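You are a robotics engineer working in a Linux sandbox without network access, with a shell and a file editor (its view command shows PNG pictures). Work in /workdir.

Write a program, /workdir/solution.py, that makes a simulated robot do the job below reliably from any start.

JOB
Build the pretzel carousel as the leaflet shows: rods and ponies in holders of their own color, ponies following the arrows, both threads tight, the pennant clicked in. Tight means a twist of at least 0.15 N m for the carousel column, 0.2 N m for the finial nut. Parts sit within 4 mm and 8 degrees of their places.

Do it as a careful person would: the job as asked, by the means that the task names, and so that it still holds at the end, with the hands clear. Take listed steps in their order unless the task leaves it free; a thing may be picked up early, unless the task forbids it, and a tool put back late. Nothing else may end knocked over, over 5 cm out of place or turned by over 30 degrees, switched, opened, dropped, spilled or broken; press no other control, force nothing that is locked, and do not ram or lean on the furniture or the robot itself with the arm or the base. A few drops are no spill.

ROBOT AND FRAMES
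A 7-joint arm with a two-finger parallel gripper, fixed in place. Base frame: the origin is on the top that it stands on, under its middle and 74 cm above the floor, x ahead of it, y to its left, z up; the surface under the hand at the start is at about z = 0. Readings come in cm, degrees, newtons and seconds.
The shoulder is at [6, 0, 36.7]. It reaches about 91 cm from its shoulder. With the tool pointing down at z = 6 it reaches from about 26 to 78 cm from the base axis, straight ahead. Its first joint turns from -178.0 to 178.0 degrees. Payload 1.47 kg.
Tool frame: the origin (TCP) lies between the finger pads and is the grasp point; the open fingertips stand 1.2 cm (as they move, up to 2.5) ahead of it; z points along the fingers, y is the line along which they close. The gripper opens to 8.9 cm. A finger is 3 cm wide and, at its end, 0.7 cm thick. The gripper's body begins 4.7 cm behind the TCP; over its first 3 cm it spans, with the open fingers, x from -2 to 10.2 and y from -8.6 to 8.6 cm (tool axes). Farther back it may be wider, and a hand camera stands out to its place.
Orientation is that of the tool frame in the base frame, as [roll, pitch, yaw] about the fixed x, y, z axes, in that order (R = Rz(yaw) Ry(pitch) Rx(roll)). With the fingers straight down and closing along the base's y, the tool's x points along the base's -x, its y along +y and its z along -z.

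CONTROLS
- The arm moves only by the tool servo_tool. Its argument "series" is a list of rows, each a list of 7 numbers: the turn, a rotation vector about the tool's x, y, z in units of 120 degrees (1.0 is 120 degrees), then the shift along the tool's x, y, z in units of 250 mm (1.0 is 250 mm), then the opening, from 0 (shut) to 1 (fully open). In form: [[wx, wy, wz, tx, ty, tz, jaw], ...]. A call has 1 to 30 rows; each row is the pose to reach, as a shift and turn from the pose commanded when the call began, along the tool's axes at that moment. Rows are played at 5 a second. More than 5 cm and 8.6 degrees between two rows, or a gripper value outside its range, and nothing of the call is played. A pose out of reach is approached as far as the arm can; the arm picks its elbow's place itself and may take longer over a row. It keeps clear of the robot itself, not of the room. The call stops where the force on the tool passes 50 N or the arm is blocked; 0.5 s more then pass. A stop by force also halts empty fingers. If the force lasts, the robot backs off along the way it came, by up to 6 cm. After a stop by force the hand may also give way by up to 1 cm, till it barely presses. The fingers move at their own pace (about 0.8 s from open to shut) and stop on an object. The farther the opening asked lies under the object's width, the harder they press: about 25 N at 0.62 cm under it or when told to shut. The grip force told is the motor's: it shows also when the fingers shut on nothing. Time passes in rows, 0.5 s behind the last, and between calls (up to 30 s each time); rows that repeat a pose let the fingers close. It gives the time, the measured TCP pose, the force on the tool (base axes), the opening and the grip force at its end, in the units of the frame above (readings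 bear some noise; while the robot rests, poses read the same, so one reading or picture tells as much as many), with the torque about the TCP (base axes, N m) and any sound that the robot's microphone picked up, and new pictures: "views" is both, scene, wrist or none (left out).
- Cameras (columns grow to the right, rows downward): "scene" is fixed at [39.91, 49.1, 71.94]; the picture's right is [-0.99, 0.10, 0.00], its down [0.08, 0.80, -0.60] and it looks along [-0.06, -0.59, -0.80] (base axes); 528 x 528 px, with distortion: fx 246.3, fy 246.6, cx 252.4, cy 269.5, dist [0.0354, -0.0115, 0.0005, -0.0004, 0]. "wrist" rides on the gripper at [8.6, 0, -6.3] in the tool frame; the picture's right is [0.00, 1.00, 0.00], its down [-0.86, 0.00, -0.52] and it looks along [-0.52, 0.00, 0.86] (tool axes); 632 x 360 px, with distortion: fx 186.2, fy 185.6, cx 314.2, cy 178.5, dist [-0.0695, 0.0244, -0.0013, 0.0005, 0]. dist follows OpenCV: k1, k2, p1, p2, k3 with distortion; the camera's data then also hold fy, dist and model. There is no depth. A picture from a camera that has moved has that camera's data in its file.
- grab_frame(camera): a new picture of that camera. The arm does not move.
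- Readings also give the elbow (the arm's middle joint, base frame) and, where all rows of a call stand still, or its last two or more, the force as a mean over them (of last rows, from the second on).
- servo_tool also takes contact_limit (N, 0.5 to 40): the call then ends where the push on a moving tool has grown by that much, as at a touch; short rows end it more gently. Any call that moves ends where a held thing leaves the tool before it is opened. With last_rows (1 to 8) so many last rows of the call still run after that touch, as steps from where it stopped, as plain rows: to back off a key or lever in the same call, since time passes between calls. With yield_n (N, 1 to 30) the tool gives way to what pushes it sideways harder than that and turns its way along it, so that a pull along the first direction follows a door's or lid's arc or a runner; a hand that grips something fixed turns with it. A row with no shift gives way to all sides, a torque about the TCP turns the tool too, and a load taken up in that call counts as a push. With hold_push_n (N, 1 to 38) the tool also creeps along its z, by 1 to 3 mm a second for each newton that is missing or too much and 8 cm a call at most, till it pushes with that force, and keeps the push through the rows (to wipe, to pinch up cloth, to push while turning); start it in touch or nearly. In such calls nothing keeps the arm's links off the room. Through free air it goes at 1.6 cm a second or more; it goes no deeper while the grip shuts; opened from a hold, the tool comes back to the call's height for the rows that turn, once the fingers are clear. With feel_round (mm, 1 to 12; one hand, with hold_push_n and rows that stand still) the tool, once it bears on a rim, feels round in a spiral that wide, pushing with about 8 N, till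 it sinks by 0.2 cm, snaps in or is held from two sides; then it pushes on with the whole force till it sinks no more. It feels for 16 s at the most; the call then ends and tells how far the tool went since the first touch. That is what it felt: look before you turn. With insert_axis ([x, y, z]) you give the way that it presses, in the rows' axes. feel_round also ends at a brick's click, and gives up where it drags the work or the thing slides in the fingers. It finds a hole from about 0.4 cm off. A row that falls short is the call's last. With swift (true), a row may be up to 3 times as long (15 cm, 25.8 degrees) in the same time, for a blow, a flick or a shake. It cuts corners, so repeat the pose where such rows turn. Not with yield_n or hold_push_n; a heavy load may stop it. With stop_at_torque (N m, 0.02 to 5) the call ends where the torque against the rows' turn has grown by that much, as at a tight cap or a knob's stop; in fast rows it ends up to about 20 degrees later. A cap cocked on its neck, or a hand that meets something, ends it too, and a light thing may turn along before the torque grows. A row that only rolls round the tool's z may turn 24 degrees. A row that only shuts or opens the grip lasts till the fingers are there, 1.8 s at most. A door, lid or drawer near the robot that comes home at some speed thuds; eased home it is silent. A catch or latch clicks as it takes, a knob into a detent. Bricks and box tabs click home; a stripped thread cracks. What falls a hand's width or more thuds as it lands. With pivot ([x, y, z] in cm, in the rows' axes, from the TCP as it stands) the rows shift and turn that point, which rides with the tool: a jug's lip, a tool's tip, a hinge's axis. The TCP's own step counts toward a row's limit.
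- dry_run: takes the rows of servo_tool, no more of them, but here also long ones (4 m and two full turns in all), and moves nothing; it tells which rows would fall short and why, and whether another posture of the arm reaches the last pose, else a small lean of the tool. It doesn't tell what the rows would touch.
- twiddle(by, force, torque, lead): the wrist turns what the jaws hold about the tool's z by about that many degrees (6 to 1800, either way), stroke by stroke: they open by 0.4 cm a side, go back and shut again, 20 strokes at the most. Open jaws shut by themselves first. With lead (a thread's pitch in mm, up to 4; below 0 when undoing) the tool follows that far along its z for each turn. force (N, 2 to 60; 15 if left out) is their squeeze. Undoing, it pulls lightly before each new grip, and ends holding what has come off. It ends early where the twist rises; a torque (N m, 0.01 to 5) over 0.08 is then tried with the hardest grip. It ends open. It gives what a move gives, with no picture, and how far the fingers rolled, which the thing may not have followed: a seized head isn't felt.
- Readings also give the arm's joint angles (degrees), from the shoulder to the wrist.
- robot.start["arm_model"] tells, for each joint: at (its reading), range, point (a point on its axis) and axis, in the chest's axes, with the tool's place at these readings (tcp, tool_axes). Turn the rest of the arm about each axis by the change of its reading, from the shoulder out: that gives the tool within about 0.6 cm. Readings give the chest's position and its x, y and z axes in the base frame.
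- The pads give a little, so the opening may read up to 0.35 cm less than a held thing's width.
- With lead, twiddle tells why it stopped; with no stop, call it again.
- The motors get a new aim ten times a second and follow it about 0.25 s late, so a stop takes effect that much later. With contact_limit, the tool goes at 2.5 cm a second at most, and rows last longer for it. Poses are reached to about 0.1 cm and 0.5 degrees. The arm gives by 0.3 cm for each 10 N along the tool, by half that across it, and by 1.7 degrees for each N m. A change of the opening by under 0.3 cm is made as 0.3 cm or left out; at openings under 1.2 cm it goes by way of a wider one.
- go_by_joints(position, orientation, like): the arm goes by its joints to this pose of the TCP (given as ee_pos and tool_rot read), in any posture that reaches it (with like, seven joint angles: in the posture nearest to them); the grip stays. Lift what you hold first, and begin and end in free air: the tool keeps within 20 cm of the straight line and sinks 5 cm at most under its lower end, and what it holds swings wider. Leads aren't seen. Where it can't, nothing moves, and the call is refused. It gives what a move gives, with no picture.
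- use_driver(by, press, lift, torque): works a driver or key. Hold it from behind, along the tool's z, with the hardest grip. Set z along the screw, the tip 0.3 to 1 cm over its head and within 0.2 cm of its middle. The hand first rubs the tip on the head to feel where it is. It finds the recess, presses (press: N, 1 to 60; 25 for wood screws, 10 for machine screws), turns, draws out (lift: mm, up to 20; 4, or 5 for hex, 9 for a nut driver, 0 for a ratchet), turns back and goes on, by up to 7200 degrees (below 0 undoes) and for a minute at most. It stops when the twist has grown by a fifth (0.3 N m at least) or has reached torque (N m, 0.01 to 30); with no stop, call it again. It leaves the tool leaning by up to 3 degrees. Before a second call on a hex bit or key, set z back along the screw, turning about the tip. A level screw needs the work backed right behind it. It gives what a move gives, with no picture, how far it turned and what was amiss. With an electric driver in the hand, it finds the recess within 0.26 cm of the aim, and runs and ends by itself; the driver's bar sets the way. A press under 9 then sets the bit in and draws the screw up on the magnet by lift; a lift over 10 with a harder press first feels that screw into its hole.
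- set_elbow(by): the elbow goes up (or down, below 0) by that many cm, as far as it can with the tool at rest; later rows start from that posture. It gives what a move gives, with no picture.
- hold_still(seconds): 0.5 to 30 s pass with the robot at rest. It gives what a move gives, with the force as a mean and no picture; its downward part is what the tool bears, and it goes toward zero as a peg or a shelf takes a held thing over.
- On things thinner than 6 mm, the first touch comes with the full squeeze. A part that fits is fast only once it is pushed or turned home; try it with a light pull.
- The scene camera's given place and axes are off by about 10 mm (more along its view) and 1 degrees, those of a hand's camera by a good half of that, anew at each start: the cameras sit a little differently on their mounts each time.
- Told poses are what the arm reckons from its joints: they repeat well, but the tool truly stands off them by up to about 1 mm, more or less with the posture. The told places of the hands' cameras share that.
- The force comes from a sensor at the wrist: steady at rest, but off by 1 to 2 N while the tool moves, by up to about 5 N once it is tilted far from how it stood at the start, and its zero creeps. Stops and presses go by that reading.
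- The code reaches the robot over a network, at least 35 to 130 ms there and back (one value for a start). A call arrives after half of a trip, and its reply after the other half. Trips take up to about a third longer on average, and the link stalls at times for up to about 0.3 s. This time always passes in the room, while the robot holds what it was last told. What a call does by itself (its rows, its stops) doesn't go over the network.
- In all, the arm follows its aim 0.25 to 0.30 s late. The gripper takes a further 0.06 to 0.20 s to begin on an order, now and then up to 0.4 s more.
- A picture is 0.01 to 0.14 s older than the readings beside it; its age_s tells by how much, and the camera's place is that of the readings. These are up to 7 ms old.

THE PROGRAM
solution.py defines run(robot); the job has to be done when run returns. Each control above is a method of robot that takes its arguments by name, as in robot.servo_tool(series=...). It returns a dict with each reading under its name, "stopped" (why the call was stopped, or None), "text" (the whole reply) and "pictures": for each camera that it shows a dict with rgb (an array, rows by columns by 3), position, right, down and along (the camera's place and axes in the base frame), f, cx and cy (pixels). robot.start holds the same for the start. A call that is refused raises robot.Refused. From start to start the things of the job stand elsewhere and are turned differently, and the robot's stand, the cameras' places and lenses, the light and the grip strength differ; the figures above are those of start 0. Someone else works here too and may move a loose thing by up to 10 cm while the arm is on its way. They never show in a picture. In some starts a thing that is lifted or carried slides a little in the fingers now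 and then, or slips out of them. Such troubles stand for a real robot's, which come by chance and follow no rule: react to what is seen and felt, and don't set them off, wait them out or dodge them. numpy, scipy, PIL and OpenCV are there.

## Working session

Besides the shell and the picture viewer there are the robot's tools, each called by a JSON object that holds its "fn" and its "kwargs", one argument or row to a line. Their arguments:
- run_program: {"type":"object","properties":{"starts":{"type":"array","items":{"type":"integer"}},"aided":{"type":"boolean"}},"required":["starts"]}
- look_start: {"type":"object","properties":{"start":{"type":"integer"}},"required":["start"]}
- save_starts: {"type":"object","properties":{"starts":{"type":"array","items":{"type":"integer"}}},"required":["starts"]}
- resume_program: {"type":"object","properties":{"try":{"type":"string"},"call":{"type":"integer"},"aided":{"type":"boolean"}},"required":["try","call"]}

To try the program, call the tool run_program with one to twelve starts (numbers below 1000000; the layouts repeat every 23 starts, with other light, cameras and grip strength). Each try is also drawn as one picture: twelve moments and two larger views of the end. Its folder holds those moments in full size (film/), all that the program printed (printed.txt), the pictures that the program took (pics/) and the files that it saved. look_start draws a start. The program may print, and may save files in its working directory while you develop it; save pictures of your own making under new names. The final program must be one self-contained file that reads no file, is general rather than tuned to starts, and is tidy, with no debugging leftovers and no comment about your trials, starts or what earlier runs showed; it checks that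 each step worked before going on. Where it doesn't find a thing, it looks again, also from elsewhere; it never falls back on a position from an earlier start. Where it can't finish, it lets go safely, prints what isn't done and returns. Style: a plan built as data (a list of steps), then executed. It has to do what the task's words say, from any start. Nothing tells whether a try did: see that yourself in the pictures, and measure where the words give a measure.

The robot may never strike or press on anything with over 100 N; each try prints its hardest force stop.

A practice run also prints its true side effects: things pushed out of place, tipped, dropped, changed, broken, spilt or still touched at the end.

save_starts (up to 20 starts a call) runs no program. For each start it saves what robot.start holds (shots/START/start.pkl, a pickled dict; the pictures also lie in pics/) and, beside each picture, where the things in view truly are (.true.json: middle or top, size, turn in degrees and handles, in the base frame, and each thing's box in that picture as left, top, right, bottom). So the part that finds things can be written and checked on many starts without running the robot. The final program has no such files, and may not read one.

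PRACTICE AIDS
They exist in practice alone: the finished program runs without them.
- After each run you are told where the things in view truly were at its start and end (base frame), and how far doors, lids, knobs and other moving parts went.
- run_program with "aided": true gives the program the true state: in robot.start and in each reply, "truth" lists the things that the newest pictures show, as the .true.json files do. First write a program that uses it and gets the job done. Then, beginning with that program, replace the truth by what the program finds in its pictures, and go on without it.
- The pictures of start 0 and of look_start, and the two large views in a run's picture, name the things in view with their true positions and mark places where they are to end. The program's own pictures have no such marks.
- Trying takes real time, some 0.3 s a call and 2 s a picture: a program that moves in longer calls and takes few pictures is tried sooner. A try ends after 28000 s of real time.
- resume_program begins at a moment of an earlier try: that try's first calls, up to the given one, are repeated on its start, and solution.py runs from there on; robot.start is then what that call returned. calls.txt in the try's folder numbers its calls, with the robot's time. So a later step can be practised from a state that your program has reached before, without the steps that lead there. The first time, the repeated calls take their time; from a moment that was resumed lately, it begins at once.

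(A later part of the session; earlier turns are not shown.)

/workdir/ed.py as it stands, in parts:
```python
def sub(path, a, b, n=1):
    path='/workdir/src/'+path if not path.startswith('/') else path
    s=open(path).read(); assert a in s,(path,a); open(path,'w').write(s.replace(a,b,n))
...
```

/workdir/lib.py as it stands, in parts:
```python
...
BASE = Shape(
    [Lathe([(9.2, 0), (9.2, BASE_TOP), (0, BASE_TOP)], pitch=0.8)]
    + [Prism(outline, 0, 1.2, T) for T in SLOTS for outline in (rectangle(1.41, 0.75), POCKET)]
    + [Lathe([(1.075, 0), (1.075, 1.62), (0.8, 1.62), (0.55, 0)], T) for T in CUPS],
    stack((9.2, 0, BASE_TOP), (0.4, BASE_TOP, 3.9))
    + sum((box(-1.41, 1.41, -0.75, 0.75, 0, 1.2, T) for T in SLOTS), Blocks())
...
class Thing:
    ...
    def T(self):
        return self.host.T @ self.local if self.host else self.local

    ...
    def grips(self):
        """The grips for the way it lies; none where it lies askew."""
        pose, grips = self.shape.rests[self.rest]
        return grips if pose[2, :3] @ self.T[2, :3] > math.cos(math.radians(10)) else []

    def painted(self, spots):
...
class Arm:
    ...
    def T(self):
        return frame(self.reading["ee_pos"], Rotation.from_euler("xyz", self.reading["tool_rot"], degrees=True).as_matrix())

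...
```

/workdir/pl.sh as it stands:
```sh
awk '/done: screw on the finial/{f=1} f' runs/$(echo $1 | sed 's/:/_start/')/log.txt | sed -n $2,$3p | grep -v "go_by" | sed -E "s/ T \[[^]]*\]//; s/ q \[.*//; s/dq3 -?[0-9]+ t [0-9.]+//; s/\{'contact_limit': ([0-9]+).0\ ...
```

{"fn": "run_program", "kwargs": {
  "starts": [1087,1083,1064,1075,1077,1072],
  "aided": true
}}

```text
start 1087: the program ran to its end; ended at 141 s after 57 calls; force stops 0; side effects: none; picture: runs/072_start1087/film.png
truly, at the start (base frame, cm): carousel base middle [26.4, -17.1, 2.1], turned 179.0 degrees; rod guide middle [32.5, 6.6, 1.0], turned -67.0 degrees; pink pretzel rod middle [23.5, -34.7, 7.4], turned 90.0 degrees; white pretzel rod middle [34.9, -34.6, 7.4], turned 90.0 degrees; pink pretzel rod middle [27.3, -34.7, 7.4], turned 90.0 degrees; white pretzel rod middle [38.7, -34.6, 7.4], turned 90.0 degrees; pink pretzel rod middle [31.1, -34.6, 7.4], turned 90.0 degrees; white pretzel rod middle [42.5, -34.6, 7.4], turned 90.0 degrees; blue pony middle [26.3, -42.8, 4.0], turned -97.0 degrees; yellow pony middle [32.2, -43.5, 4.0], turned -97.0 degrees; purple pony middle [38.2, -44.3, 4.0], turned -97.0 degrees; blue pony middle [25.2, -51.3, 4.0], turned -97.0 degrees; yellow pony middle [31.1, -52.1, 4.0], turned -97.0 degrees; purple pony middle [37.1, -52.8, 4.0], turned -97.0 degrees; striped canopy middle [38.9, 27.8, 2.9], turned 102.0 degrees; carousel column middle [8.4, -22.1, 1.1], turned 97.0 degrees
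truly, at the end (base frame, cm): carousel base middle [5.1, -49.1, 2.1], turned 179.0 degrees; rod guide middle [32.5, 6.6, 1.0], turned -67.0 degrees; pink pretzel rod middle [23.5, -34.7, 7.4], turned 90.0 degrees; white pretzel rod middle [34.9, -34.6, 7.4], turned 90.0 degrees; pink pretzel rod middle [27.3, -34.7, 7.4], turned 90.0 degrees; white pretzel rod middle [38.7, -34.6, 7.4], turned 90.0 degrees; pink pretzel rod middle [31.1, -34.6, 7.4], turned 90.0 degrees; white pretzel rod middle [42.5, -34.6, 7.4], turned 90.0 degrees; blue pony middle [26.3, -42.8, 4.0], turned -97.0 degrees; yellow pony middle [32.2, -43.5, 4.0], turned -97.0 degrees; purple pony middle [38.2, -44.3, 4.0], turned -97.0 degrees; blue pony middle [25.2, -51.3, 4.0], turned -97.0 degrees; yellow pony middle [31.1, -52.1, 4.0], turned -97.0 degrees; purple pony middle [37.1, -52.8, 4.0], turned -97.0 degrees; striped canopy middle [38.9, 27.8, 2.9], turned 102.0 degrees; carousel column middle [8.4, -22.1, 1.1], turned 97.0 degrees
prepared
make room round the base: the base is not where it was
done: make room round the base

start 1083: the program ran to its end; ended at 186 s after 80 calls; force stops 0; side effects: none; picture: runs/072_start1083/film.png
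truly, at the start (base frame, cm): carousel base middle [25.0, 28.5, 2.1], turned 0.0 degrees; rod guide middle [6.9, 35.1, 1.0], turned 116.0 degrees; pink pretzel rod middle [41.4, 18.6, 7.4], turned -176.0 degrees; white pretzel rod middle [40.5, 30.0, 7.4], turned -176.0 degrees; pink pretzel rod middle [41.1, 22.4, 7.4], turned -176.0 degrees; white pretzel rod middle [40.2, 33.8, 7.4], turned -176.0 degrees; pink pretzel rod middle [40.8, 26.2, 7.4], turned -176.0 degrees; white pretzel rod middle [39.9, 37.6, 7.4], turned -176.0 degrees; blue pony middle [50.9, 27.3, 4.0], turned -9.0 degrees; yellow pony middle [51.8, 33.2, 4.0], turned -9.0 degrees; purple pony middle [52.7, 39.1, 4.0], turned -9.0 degrees; blue pony middle [59.4, 26.0, 4.0], turned -9.0 degrees; yellow pony middle [60.3, 31.9, 4.0], turned -9.0 degrees; purple pony middle [61.2, 37.9, 4.0], turned -9.0 degrees; striped canopy middle [-19.2, 39.5, 2.9], turned -39.0 degrees; carousel column middle [18.4, 40.5, 1.1], turned -2.0 degrees
truly, at the end (base frame, cm): carousel base middle [57.0, 2.0, 2.1], turned -1.0 degrees; rod guide middle [6.9, 35.0, 1.0], turned 116.0 degrees; pink pretzel rod middle [41.4, 18.6, 7.4], turned -176.0 degrees; white pretzel rod middle [40.6, 30.0, 7.4], turned -176.0 degrees; pink pretzel rod middle [41.1, 22.4, 7.4], turned -176.0 degrees; white pretzel rod middle [40.3, 33.8, 7.4], turned -176.0 degrees; pink pretzel rod middle [40.9, 26.2, 7.4], turned -176.0 degrees; white pretzel rod middle [40.0, 37.6, 7.4], turned -176.0 degrees; blue pony middle [50.9, 27.3, 4.0], turned -9.0 degrees; yellow pony middle [51.8, 33.2, 4.0], turned -9.0 degrees; purple pony middle [52.7, 39.1, 4.0], turned -9.0 degrees; blue pony middle [59.4, 26.0, 4.0], turned -9.0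 degrees; yellow pony middle [60.3, 31.9, 4.0], turned -9.0 degrees; purple pony middle [61.2, 37.9, 4.0], turned -9.0 degrees; striped canopy middle [-19.2, 39.5, 2.9], turned -39.0 degrees; carousel column middle [17.4, 44.6, 1.1], turned 89.0 degrees
prepared
make room round the base: the held thing left the tool
done: make room round the base

start 1064: the program ran to its end; ended at 180 s after 81 calls; force stops 0; side effects: none; picture: runs/072_start1064/film.png
truly, at the start (base frame, cm): carousel base middle [26.4, -17.1, 2.1], turned 179.0 degrees; rod guide middle [32.5, 6.6, 1.0], turned -67.0 degrees; pink pretzel rod middle [23.5, -34.7, 7.4], turned 90.0 degrees; white pretzel rod middle [34.9, -34.6, 7.4], turned 90.0 degrees; pink pretzel rod middle [27.3, -34.7, 7.4], turned 90.0 degrees; white pretzel rod middle [38.7, -34.6, 7.4], turned 90.0 degrees; pink pretzel rod middle [31.1, -34.7, 7.4], turned 90.0 degrees; white pretzel rod middle [42.5, -34.6, 7.4], turned 90.0 degrees; blue pony middle [26.2, -42.8, 4.0], turned -97.0 degrees; yellow pony middle [32.2, -43.5, 4.0], turned -97.0 degrees; purple pony middle [38.1, -44.3, 4.0], turned -97.0 degrees; blue pony middle [25.1, -51.3, 4.0], turned -97.0 degrees; yellow pony middle [31.1, -52.1, 4.0], turned -97.0 degrees; purple pony middle [37.0, -52.8, 4.0], turned -97.0 degrees; striped canopy middle [38.9, 27.7, 2.9], turned 102.0 degrees; carousel column middle [8.4, -22.1, 1.1], turned 97.0 degrees
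truly, at the end (base frame, cm): carousel base middle [5.6, -50.3, 2.1], turned 179.0 degrees; rod guide middle [32.5, 6.6, 1.0], turned -67.0 degrees; pink pretzel rod middle [23.5, -34.7, 7.4], turned 90.0 degrees; white pretzel rod middle [34.9, -34.6, 7.4], turned 90.0 degrees; pink pretzel rod middle [27.3, -34.6, 7.4], turned 90.0 degrees; white pretzel rod middle [38.7, -34.6, 7.4], turned 90.0 degrees; pink pretzel rod middle [31.1, -34.6, 7.4], turned 90.0 degrees; white pretzel rod middle [42.5, -34.6, 7.4], turned 90.0 degrees; blue pony middle [26.2, -42.8, 4.0], turned -97.0 degrees; yellow pony middle [32.2, -43.5, 4.0], turned -97.0 degrees; purple pony middle [38.1, -44.3, 4.0], turned -97.0 degrees; blue pony middle [25.1, -51.3, 4.0], turned -97.0 degrees; yellow pony middle [31.1, -52.1, 4.0], turned -97.0 degrees; purple pony middle [37.0, -52.8, 4.0], turned -97.0 degrees; striped canopy middle [38.9, 27.7, 2.9], turned 102.0 degrees; carousel column middle [8.4, -22.1, 1.1], turned 97.0 degrees
prepared
make room round the base: the held thing left the tool
done: make room round the base

start 1075: the program ran to its end; ended at 160 s after 71 calls; force stops 0; side effects: none; picture: runs/072_start1075/film.png
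truly, at the start (base frame, cm): carousel base middle [27.3, 21.7, 2.1], turned 123.0 degrees; rod guide middle [56.0, 11.1, 1.0], turned -145.0 degrees; pink pretzel rod middle [26.7, -3.4, 7.4], turned 42.0 degrees; white pretzel rod middle [34.2, -11.9, 7.4], turned 42.0 degrees; pink pretzel rod middle [29.2, -6.2, 7.4], turned 42.0 degrees; white pretzel rod middle [36.8, -14.8, 7.4], turned 42.0 degrees; pink pretzel rod middle [31.7, -9.1, 7.4], turned 42.0 degrees; white pretzel rod middle [39.3, -17.6, 7.4], turned 42.0 degrees; blue pony middle [19.7, -14.3, 4.0], turned -141.0 degrees; yellow pony middle [23.5, -19.0, 4.0], turned -141.0 degrees; purple pony middle [27.3, -23.6, 4.0], turned -141.0 degrees; blue pony middle [13.1, -19.8, 4.0], turned -141.0 degrees; yellow pony middle [16.9, -24.4, 4.0], turned -141.0 degrees; purple pony middle [20.7, -29.1, 4.0], turned -141.0 degrees; striped canopy middle [68.8, 36.5, 2.9], turned -36.0 degrees; carousel column middle [78.2, 20.6, 1.1], turned -130.0 degrees
truly, at the end (base frame, cm): carousel base middle [39.3, 7.7, 2.1], turned 123.0 degrees; rod guide middle [56.0, 11.1, 1.0], turned -145.0 degrees; pink pretzel rod middle [26.7, -3.4, 7.4], turned 42.0 degrees; white pretzel rod middle [34.2, -11.9, 7.4], turned 42.0 degrees; pink pretzel rod middle [29.2, -6.2, 7.4], turned 42.0 degrees; white pretzel rod middle [36.8, -14.8, 7.4], turned 42.0 degrees; pink pretzel rod middle [31.7, -9.1, 7.4], turned 42.0 degrees; white pretzel rod middle [39.3, -17.6, 7.4], turned 42.0 degrees; blue pony middle [19.7, -14.3, 4.0], turned -141.0 degrees; yellow pony middle [23.5, -19.0, 4.0], turned -141.0 degrees; purple pony middle [27.3, -23.6, 4.0], turned -141.0 degrees; blue pony middle [13.1, -19.8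, 4.0], turned -141.0 degrees; yellow pony middle [16.9, -24.4, 4.0], turned -141.0 degrees; purple pony middle [20.7, -29.1, 4.0], turned -141.0 degrees; striped canopy middle [68.8, 36.5, 2.9], turned -36.0 degrees; carousel column middle [78.2, 20.6, 1.1], turned -130.0 degrees
prepared
make room round the base: the base is not where it was
done: make room round the base

start 1077: the program ran to its end; ended at 187 s after 81 calls; force stops 0; side effects: none; picture: runs/072_start1077/film.png
truly, at the start (base frame, cm): carousel base middle [32.3, 36.0, 2.1], turned -86.0 degrees; rod guide middle [34.8, 56.5, 1.0], turned -165.0 degrees; pink pretzel rod middle [20.9, 21.8, 7.4], turned 87.0 degrees; white pretzel rod middle [32.3, 21.2, 7.4], turned 87.0 degrees; pink pretzel rod middle [24.7, 21.6, 7.4], turned 87.0 degrees; white pretzel rod middle [36.1, 21.0, 7.4], turned 87.0 degrees; pink pretzel rod middle [28.5, 21.4, 7.4], turned 87.0 degrees; white pretzel rod middle [39.9, 20.8, 7.4], turned 87.0 degrees; blue pony middle [28.3, 1.9, 4.0], turned -54.0 degrees; yellow pony middle [33.1, 5.4, 4.0], turned -54.0 degrees; purple pony middle [37.9, 9.0, 4.0], turned -54.0 degrees; blue pony middle [33.3, -5.1, 4.0], turned -54.0 degrees; yellow pony middle [38.2, -1.5, 4.0], turned -54.0 degrees; purple pony middle [43.0, 2.0, 4.0], turned -54.0 degrees; striped canopy middle [33.2, 77.6, 2.9], turned 54.0 degrees; carousel column middle [14.8, 33.2, 1.1], turned 4.0 degrees
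truly, at the end (base frame, cm): carousel base middle [33.0, 39.0, 2.1], turned -85.0 degrees; rod guide middle [34.8, 56.5, 1.0], turned -165.0 degrees; pink pretzel rod middle [20.9, 21.8, 7.4], turned 87.0 degrees; white pretzel rod middle [32.3, 21.2, 7.4], turned 87.0 degrees; pink pretzel rod middle [24.7, 21.6, 7.4], turned 87.0 degrees; white pretzel rod middle [36.1, 21.0, 7.4], turned 87.0 degrees; pink pretzel rod middle [28.5, 21.4, 7.4], turned 87.0 degrees; white pretzel rod middle [39.9, 20.8, 7.4], turned 87.0 degrees; blue pony middle [28.3, 1.9, 4.0], turned -54.0 degrees; yellow pony middle [33.1, 5.4, 4.0], turned -54.0 degrees; purple pony middle [37.9, 9.0, 4.0], turned -54.0 degrees; blue pony middle [33.3, -5.1, 4.0], turned -54.0 degrees; yellow pony middle [38.2, -1.5, 4.0], turned -54.0 degrees; purple pony middle [43.0, 2.0, 4.0], turned -54.0 degrees; striped canopy middle [33.2, 77.6, 2.9], turned 54.0 degrees; carousel column middle [15.3, 28.3, 1.1], turned 106.0 degrees
prepared
make room round the base: the held thing left the tool
done: make room round the base

start 1072: the program ran to its end; ended at 231 s after 95 calls; force stops 0; side effects: none; picture: runs/072_start1072/film.png
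truly, at the start (base frame, cm): carousel base middle [33.9, 14.7, 2.1], turned -55.0 degrees; rod guide middle [59.8, 13.3, 1.0], turned 23.0 degrees; pink pretzel rod middle [23.1, 1.3, 7.4], turned 48.0 degrees; white pretzel rod middle [31.6, -6.3, 7.4], turned 48.0 degrees; pink pretzel rod middle [25.9, -1.2, 7.4], turned 48.0 degrees; white pretzel rod middle [34.4, -8.9, 7.4], turned 48.0 degrees; pink pretzel rod middle [28.7, -3.8, 7.4], turned 48.0 degrees; white pretzel rod middle [37.2, -11.4, 7.4], turned 48.0 degrees; blue pony middle [22.2, -16.5, 4.0], turned -141.0 degrees; yellow pony middle [25.9, -21.2, 4.0], turned -141.0 degrees; purple pony middle [29.7, -25.9, 4.0], turned -141.0 degrees; blue pony middle [15.5, -21.9, 4.0], turned -141.0 degrees; yellow pony middle [19.2, -26.6, 4.0], turned -141.0 degrees; purple pony middle [23.0, -31.2, 4.0], turned -141.0 degrees; striped canopy middle [82.4, 23.8, 2.9], turned -158.0 degrees; carousel column middle [51.9, 2.8, 1.1], turned 155.0 degrees
truly, at the end (base frame, cm): carousel base middle [34.6, 35.8, 2.1], turned -54.0 degrees; rod guide middle [59.8, 13.3, 1.0], turned 23.0 degrees; pink pretzel rod middle [23.1, 1.3, 7.4], turned 48.0 degrees; white pretzel rod middle [31.6, -6.3, 7.4], turned 48.0 degrees; pink pretzel rod middle [25.9, -1.2, 7.4], turned 48.0 degrees; white pretzel rod middle [34.4, -8.9, 7.4], turned 48.0 degrees; pink pretzel rod middle [28.7, -3.8, 7.4], turned 48.0 degrees; white pretzel rod middle [37.2, -11.4, 7.4], turned 48.0 degrees; blue pony middle [22.2, -16.5, 4.0], turned -141.0 degrees; yellow pony middle [25.9, -21.2, 4.0], turned -141.0 degrees; purple pony middle [29.7, -25.9, 4.0], turned -141.0 degrees; blue pony middle [15.5, -21.9, 4.0],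 turned -141.0 degrees; yellow pony middle [19.2, -26.6, 4.0], turned -141.0 degrees; purple pony middle [23.0, -31.2, 4.0], turned -141.0 degrees; striped canopy middle [82.4, 23.8, 2.9], turned -158.0 degrees; carousel column middle [51.9, 2.8, 1.1], turned 155.0 degrees
prepared
make room round the base: the held thing left the tool
make room round the base: the base can't be set level
make room round the base: the base can't be set level
make room round the base: the base can't be set level
done: make room round the base
```

```bash
cd /workdir && cp lib.py solution.py; for s in 1087 1083 1064 1075 1077 1072; do echo == $s; grep -h '##\|locate\|heard' runs/072_start$s/log.txt | grep -v "not done" | cut -c1-150; done; awk '/## prepared/{f=1} f' runs/072_start1087/log.txt | sed -E "s/ q \[.*//; s/dq3 -?[0-9]+ //; s/\{'contact_limit': ([0-9]+).0\}/L\1/; s/servo //" | cut -c1-170 | head -24
```

```text
== 1087
## prepared [75s]
## make room round the base: the base is not where it was [260s]
   locate base 3 conv 1.02 tilt 0 | at [5.1, -49.1, 2.1] err [0.07 0.03 0.01] tilt 0
## done: make room round the base [276s]
## end real 278s cpu 99s mem 225
== 1083
## prepared [72s]
## DROP [29.4 33.8  3.4]
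## make room round the base: the held thing left the tool [110s]
   locate base 3 conv 1.00 tilt 4 | at [29.8, 34.0, 2.5] err [-0.03 -0.03  0.06] tilt 4
## done: make room round the base [279s]
## end real 280s cpu 62s mem 223
== 1064
## prepared [75s]
## DROP [  9.7 -41.    3.5]
## make room round the base: the held thing left the tool [112s]
   locate base 3 conv 1.00 tilt 4 | at [10.0, -40.7, 2.5] err [0.07 0.02 0.09] tilt 4
## done: make room round the base [282s]
## end real 283s cpu 66s mem 223
== 1075
## prepared [69s]
## make room round the base: the base is not where it was [92s]
   locate base 3 conv 1.03 tilt 0 | at [27.4, 21.8, 2.1] err [ 0.07 -0.03  0.01] tilt 0
## done: make room round the base [310s]
## end real 311s cpu 104s mem 220
== 1077
## prepared [69s]
## DROP [20.3 42.   3.5]
## make room round the base: the held thing left the tool [109s]
   locate base 3 conv 0.97 tilt 5 | at [20.2, 42.7, 2.5] err [0.04 0.05 0.17] tilt 4
## done: make room round the base [293s]
## end real 294s cpu 75s mem 223
== 1072
## prepared [63s]
## DROP [44.8 23.6  3.6]
## make room round the base: the held thing left the tool [104s]
   locate base 3 conv 1.02 tilt 10 | at [44.9, 23.8, 3.3] err [ 0.12 -0.08  0.1 ] tilt 10
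## make room round the base: the base can't be set level [126s]
   locate base 3 conv 1.01 tilt 10 | at [44.9, 23.8, 3.3] err [ 0.11 -0.07  0.12] tilt 10
## make room round the base: the base can't be set level [168s]
   locate base 3 conv 1.00 tilt 10 | at [44.9, 23.8, 3.3] err [ 0.13 -0.08  0.13] tilt 10
## make room round the base: the base can't be set level [212s]
   locate base 3 conv 0.99 tilt 10 | at [44.9, 23.8, 3.3] err [ 0.12 -0.08  0.13] tilt 10
## done: make room round the base [329s]
## end real 330s cpu 92s mem 224
## prepared [75s]
34  n1 d0.00 t 91.3 [17.78, -34.87, 14.84] [-180.0, 0.1, -179.9] F [0.1, -0.3, -0.1] T [0.04, 0.0, -0.02] w 1.96
35 go_by  dq 0 like(-52.5,-12.7,-7.9,135.0,8.6,47.8,59.2) t 93.4 [29.55, -36.76, 31.77] [-167.4, 3.1, -124.3] F [-0.3, -0.5, 0.0] T [0.06, -0.06, 0.01] w 1.96
36 go_by  dq 3 like(-41.5,-17.4,-1.7,153.9,4.7,57.9,14.6) t 95.1 [26.55, -17.15, 20.97] [179.9, 14.9, -60.5] F [0.4, -0.2, 0.0] T [0.03, 0.04, 0.0] w 1.96
37 pic p013
   fit base  n365 m0.95 [-0.05  0.04 -0.11] [-0.  -0.  -0.2] | err [-0.01  0.09] z0 -0.1/0.0 tilt 0 dyaw 0.2
38 L7 n5 d11.90 t 100.9 [26.46, -17.16, 9.11] [179.9, 14.9, -60.7] F [0.0, 0.0, 0.2] T [-0.03, 0.0, -0.01] w 1.96
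39 pic p014
   fit base  n309 m0.90 [-0.04 -0.   -0.11] [ 0.  -0.   0.2] | err [-0.06  0.09] z0 -0.1/0.0 tilt 0 dyaw 0.4
40 L7 n2 d2.50 t 103.0 [26.45, -17.18, 6.57] [179.9, 14.9, -60.7] F [-0.1, 0.0, 0.2] T [-0.01, -0.03, -0.01] w 1.96
41 L4 n4 d1.00 t 104.4 [26.47, -17.17, 5.59] [179.9, 14.9, -60.7] F [0.0, -0.2, 0.2] T [0.01, -0.01, -0.01] w 1.96
42  n1 d0.00 t 105.7 [26.49, -17.17, 5.6] [179.9, 14.9, -60.7] F [0.8, 0.5, 0.4] T [0.01, -0.04, -0.01] w 0.76
43  n2 d1.00 t 106.7 [26.34, -17.2, 6.66] [179.8, 14.9, -60.8] F [-0.2, -0.2, -11.3] T [0.03, -0.03, -0.02] w 0.76
44  n14 d14.40 t 110.2 [26.45, -17.2, 21.02] [179.8, 14.9, -60.8] F [-0.1, -0.1, -11.4] T [-0.02, -0.04, -0.02] w 0.76
45 go_by  dq 1 like(-64.3,-2.9,-1.3,125.4,-2.0,71.4,-4.2) t 112.1 [21.12, -35.11, 28.56] [179.4, 14.3, -60.8] F [0.2, 0.0, -11.2] T [-0.03, 0.01, 0.0] w 0.76
46 go_by  dq 2 like(-88.9,21.8,0.9,106.8,-7.9,65.0,-23.2) t 114.2 [5.23, -49.12, 21.06] [-179.9, 14.9, -60.4] F [0.0, -0.5, -11.3] T [0.04, -0.02, -0.02] w 0.76
47 pic p015
   fit base HELD n256 m0.40 [-0.    0.   -0.08] [ 0.  0. -0.] | err [0.03 0.07] z0 15.4/15.3 tilt 0 dyaw 0.6
   fit base HELD n262 m0.36 [-0.   0.   0.2] [ 0.  0. -0.] | err [0.03 0.07] z0 15.2/15.3 tilt 0 dyaw 0.6
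   fit base HELD n278 m0.22 [-0.   -0.   -0.05] [ 0.  0. -0.] | err [0.03 0.07] z0 14.4/15.3 tilt 0 dyaw 0.6
   fit base HELD n255 m0.16 [-0.   0.   0.1] [0. 0. 0.] | err [0.03 0.07] z0 16.1/15.3 tilt 0 dyaw 0.6
48 L7 n5 d11.89 t 120.6 [5.25, -49.17, 9.23] [-180.0, 14.8, -60.5] F [-0.1, -0.2, 0.3] T [0.0, -0.04, -0.02] w 0.72
    ['stopped in row 5: TOUCH']
## make room round the base: the base is not where it was [260s]
```

```bash
cd /workdir && python3 - <<'E'
from ed import sub
sub('g_fit.py','''        return grips if pose[2, :3] @ self.T[2, :3] > math.cos(math.radians(10)) else []
''','''        most_tilt = 25 if self.shape is BASE else 10
        return grips if pose[2, :3] @ self.T[2, :3] > math.cos(math.radians(most_tilt)) else []
''')
E
sh mk.sh; grep -n "squeeze" src/*.py; awk 'length>130' lib.py; python3 t_unused.py; cp lib.py solution.py && rm -rf src_073 && cp -r src src_073 && python3 -c "import solution"; head -8 solution.py
```

```text
src/f_shapes.py:77:    turns are the yaws that leave it the same. The jaws shut by 'squeeze' under its width: a little for what is brittle.
src/f_shapes.py:80:    def __init__(self, solids, blocks, spots, turns=(0,), rests=None, squeeze=FULL_OPENING, body=None, rough=()):
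src/f_shapes.py:81:        self.solids, self.blocks, self.turns, self.squeeze = solids, blocks, turns, squeeze
src/f_shapes.py:148:    squeeze=0.38,
src/f_shapes.py:184:    squeeze=0.45,
src/n_hands.py:64:        self.arm.set_jaws(self.grip.width - thing.shape.squeeze)
['__add__']
"""Builds the pretzel carousel.

The hand's camera surveys the table and fits a model of each part to its pictures (Eyes). The leaflet's steps are
then laid out as a list (make_plan) and carried out one by one (Job): grips and routes are chosen in the model
(Planner, Motion), parts are taken and seated by sight and touch (Hands), and each step is checked before the next.
Lengths are in cm, angles in degrees, forces in N and twists in N m.
"""
import collections
```

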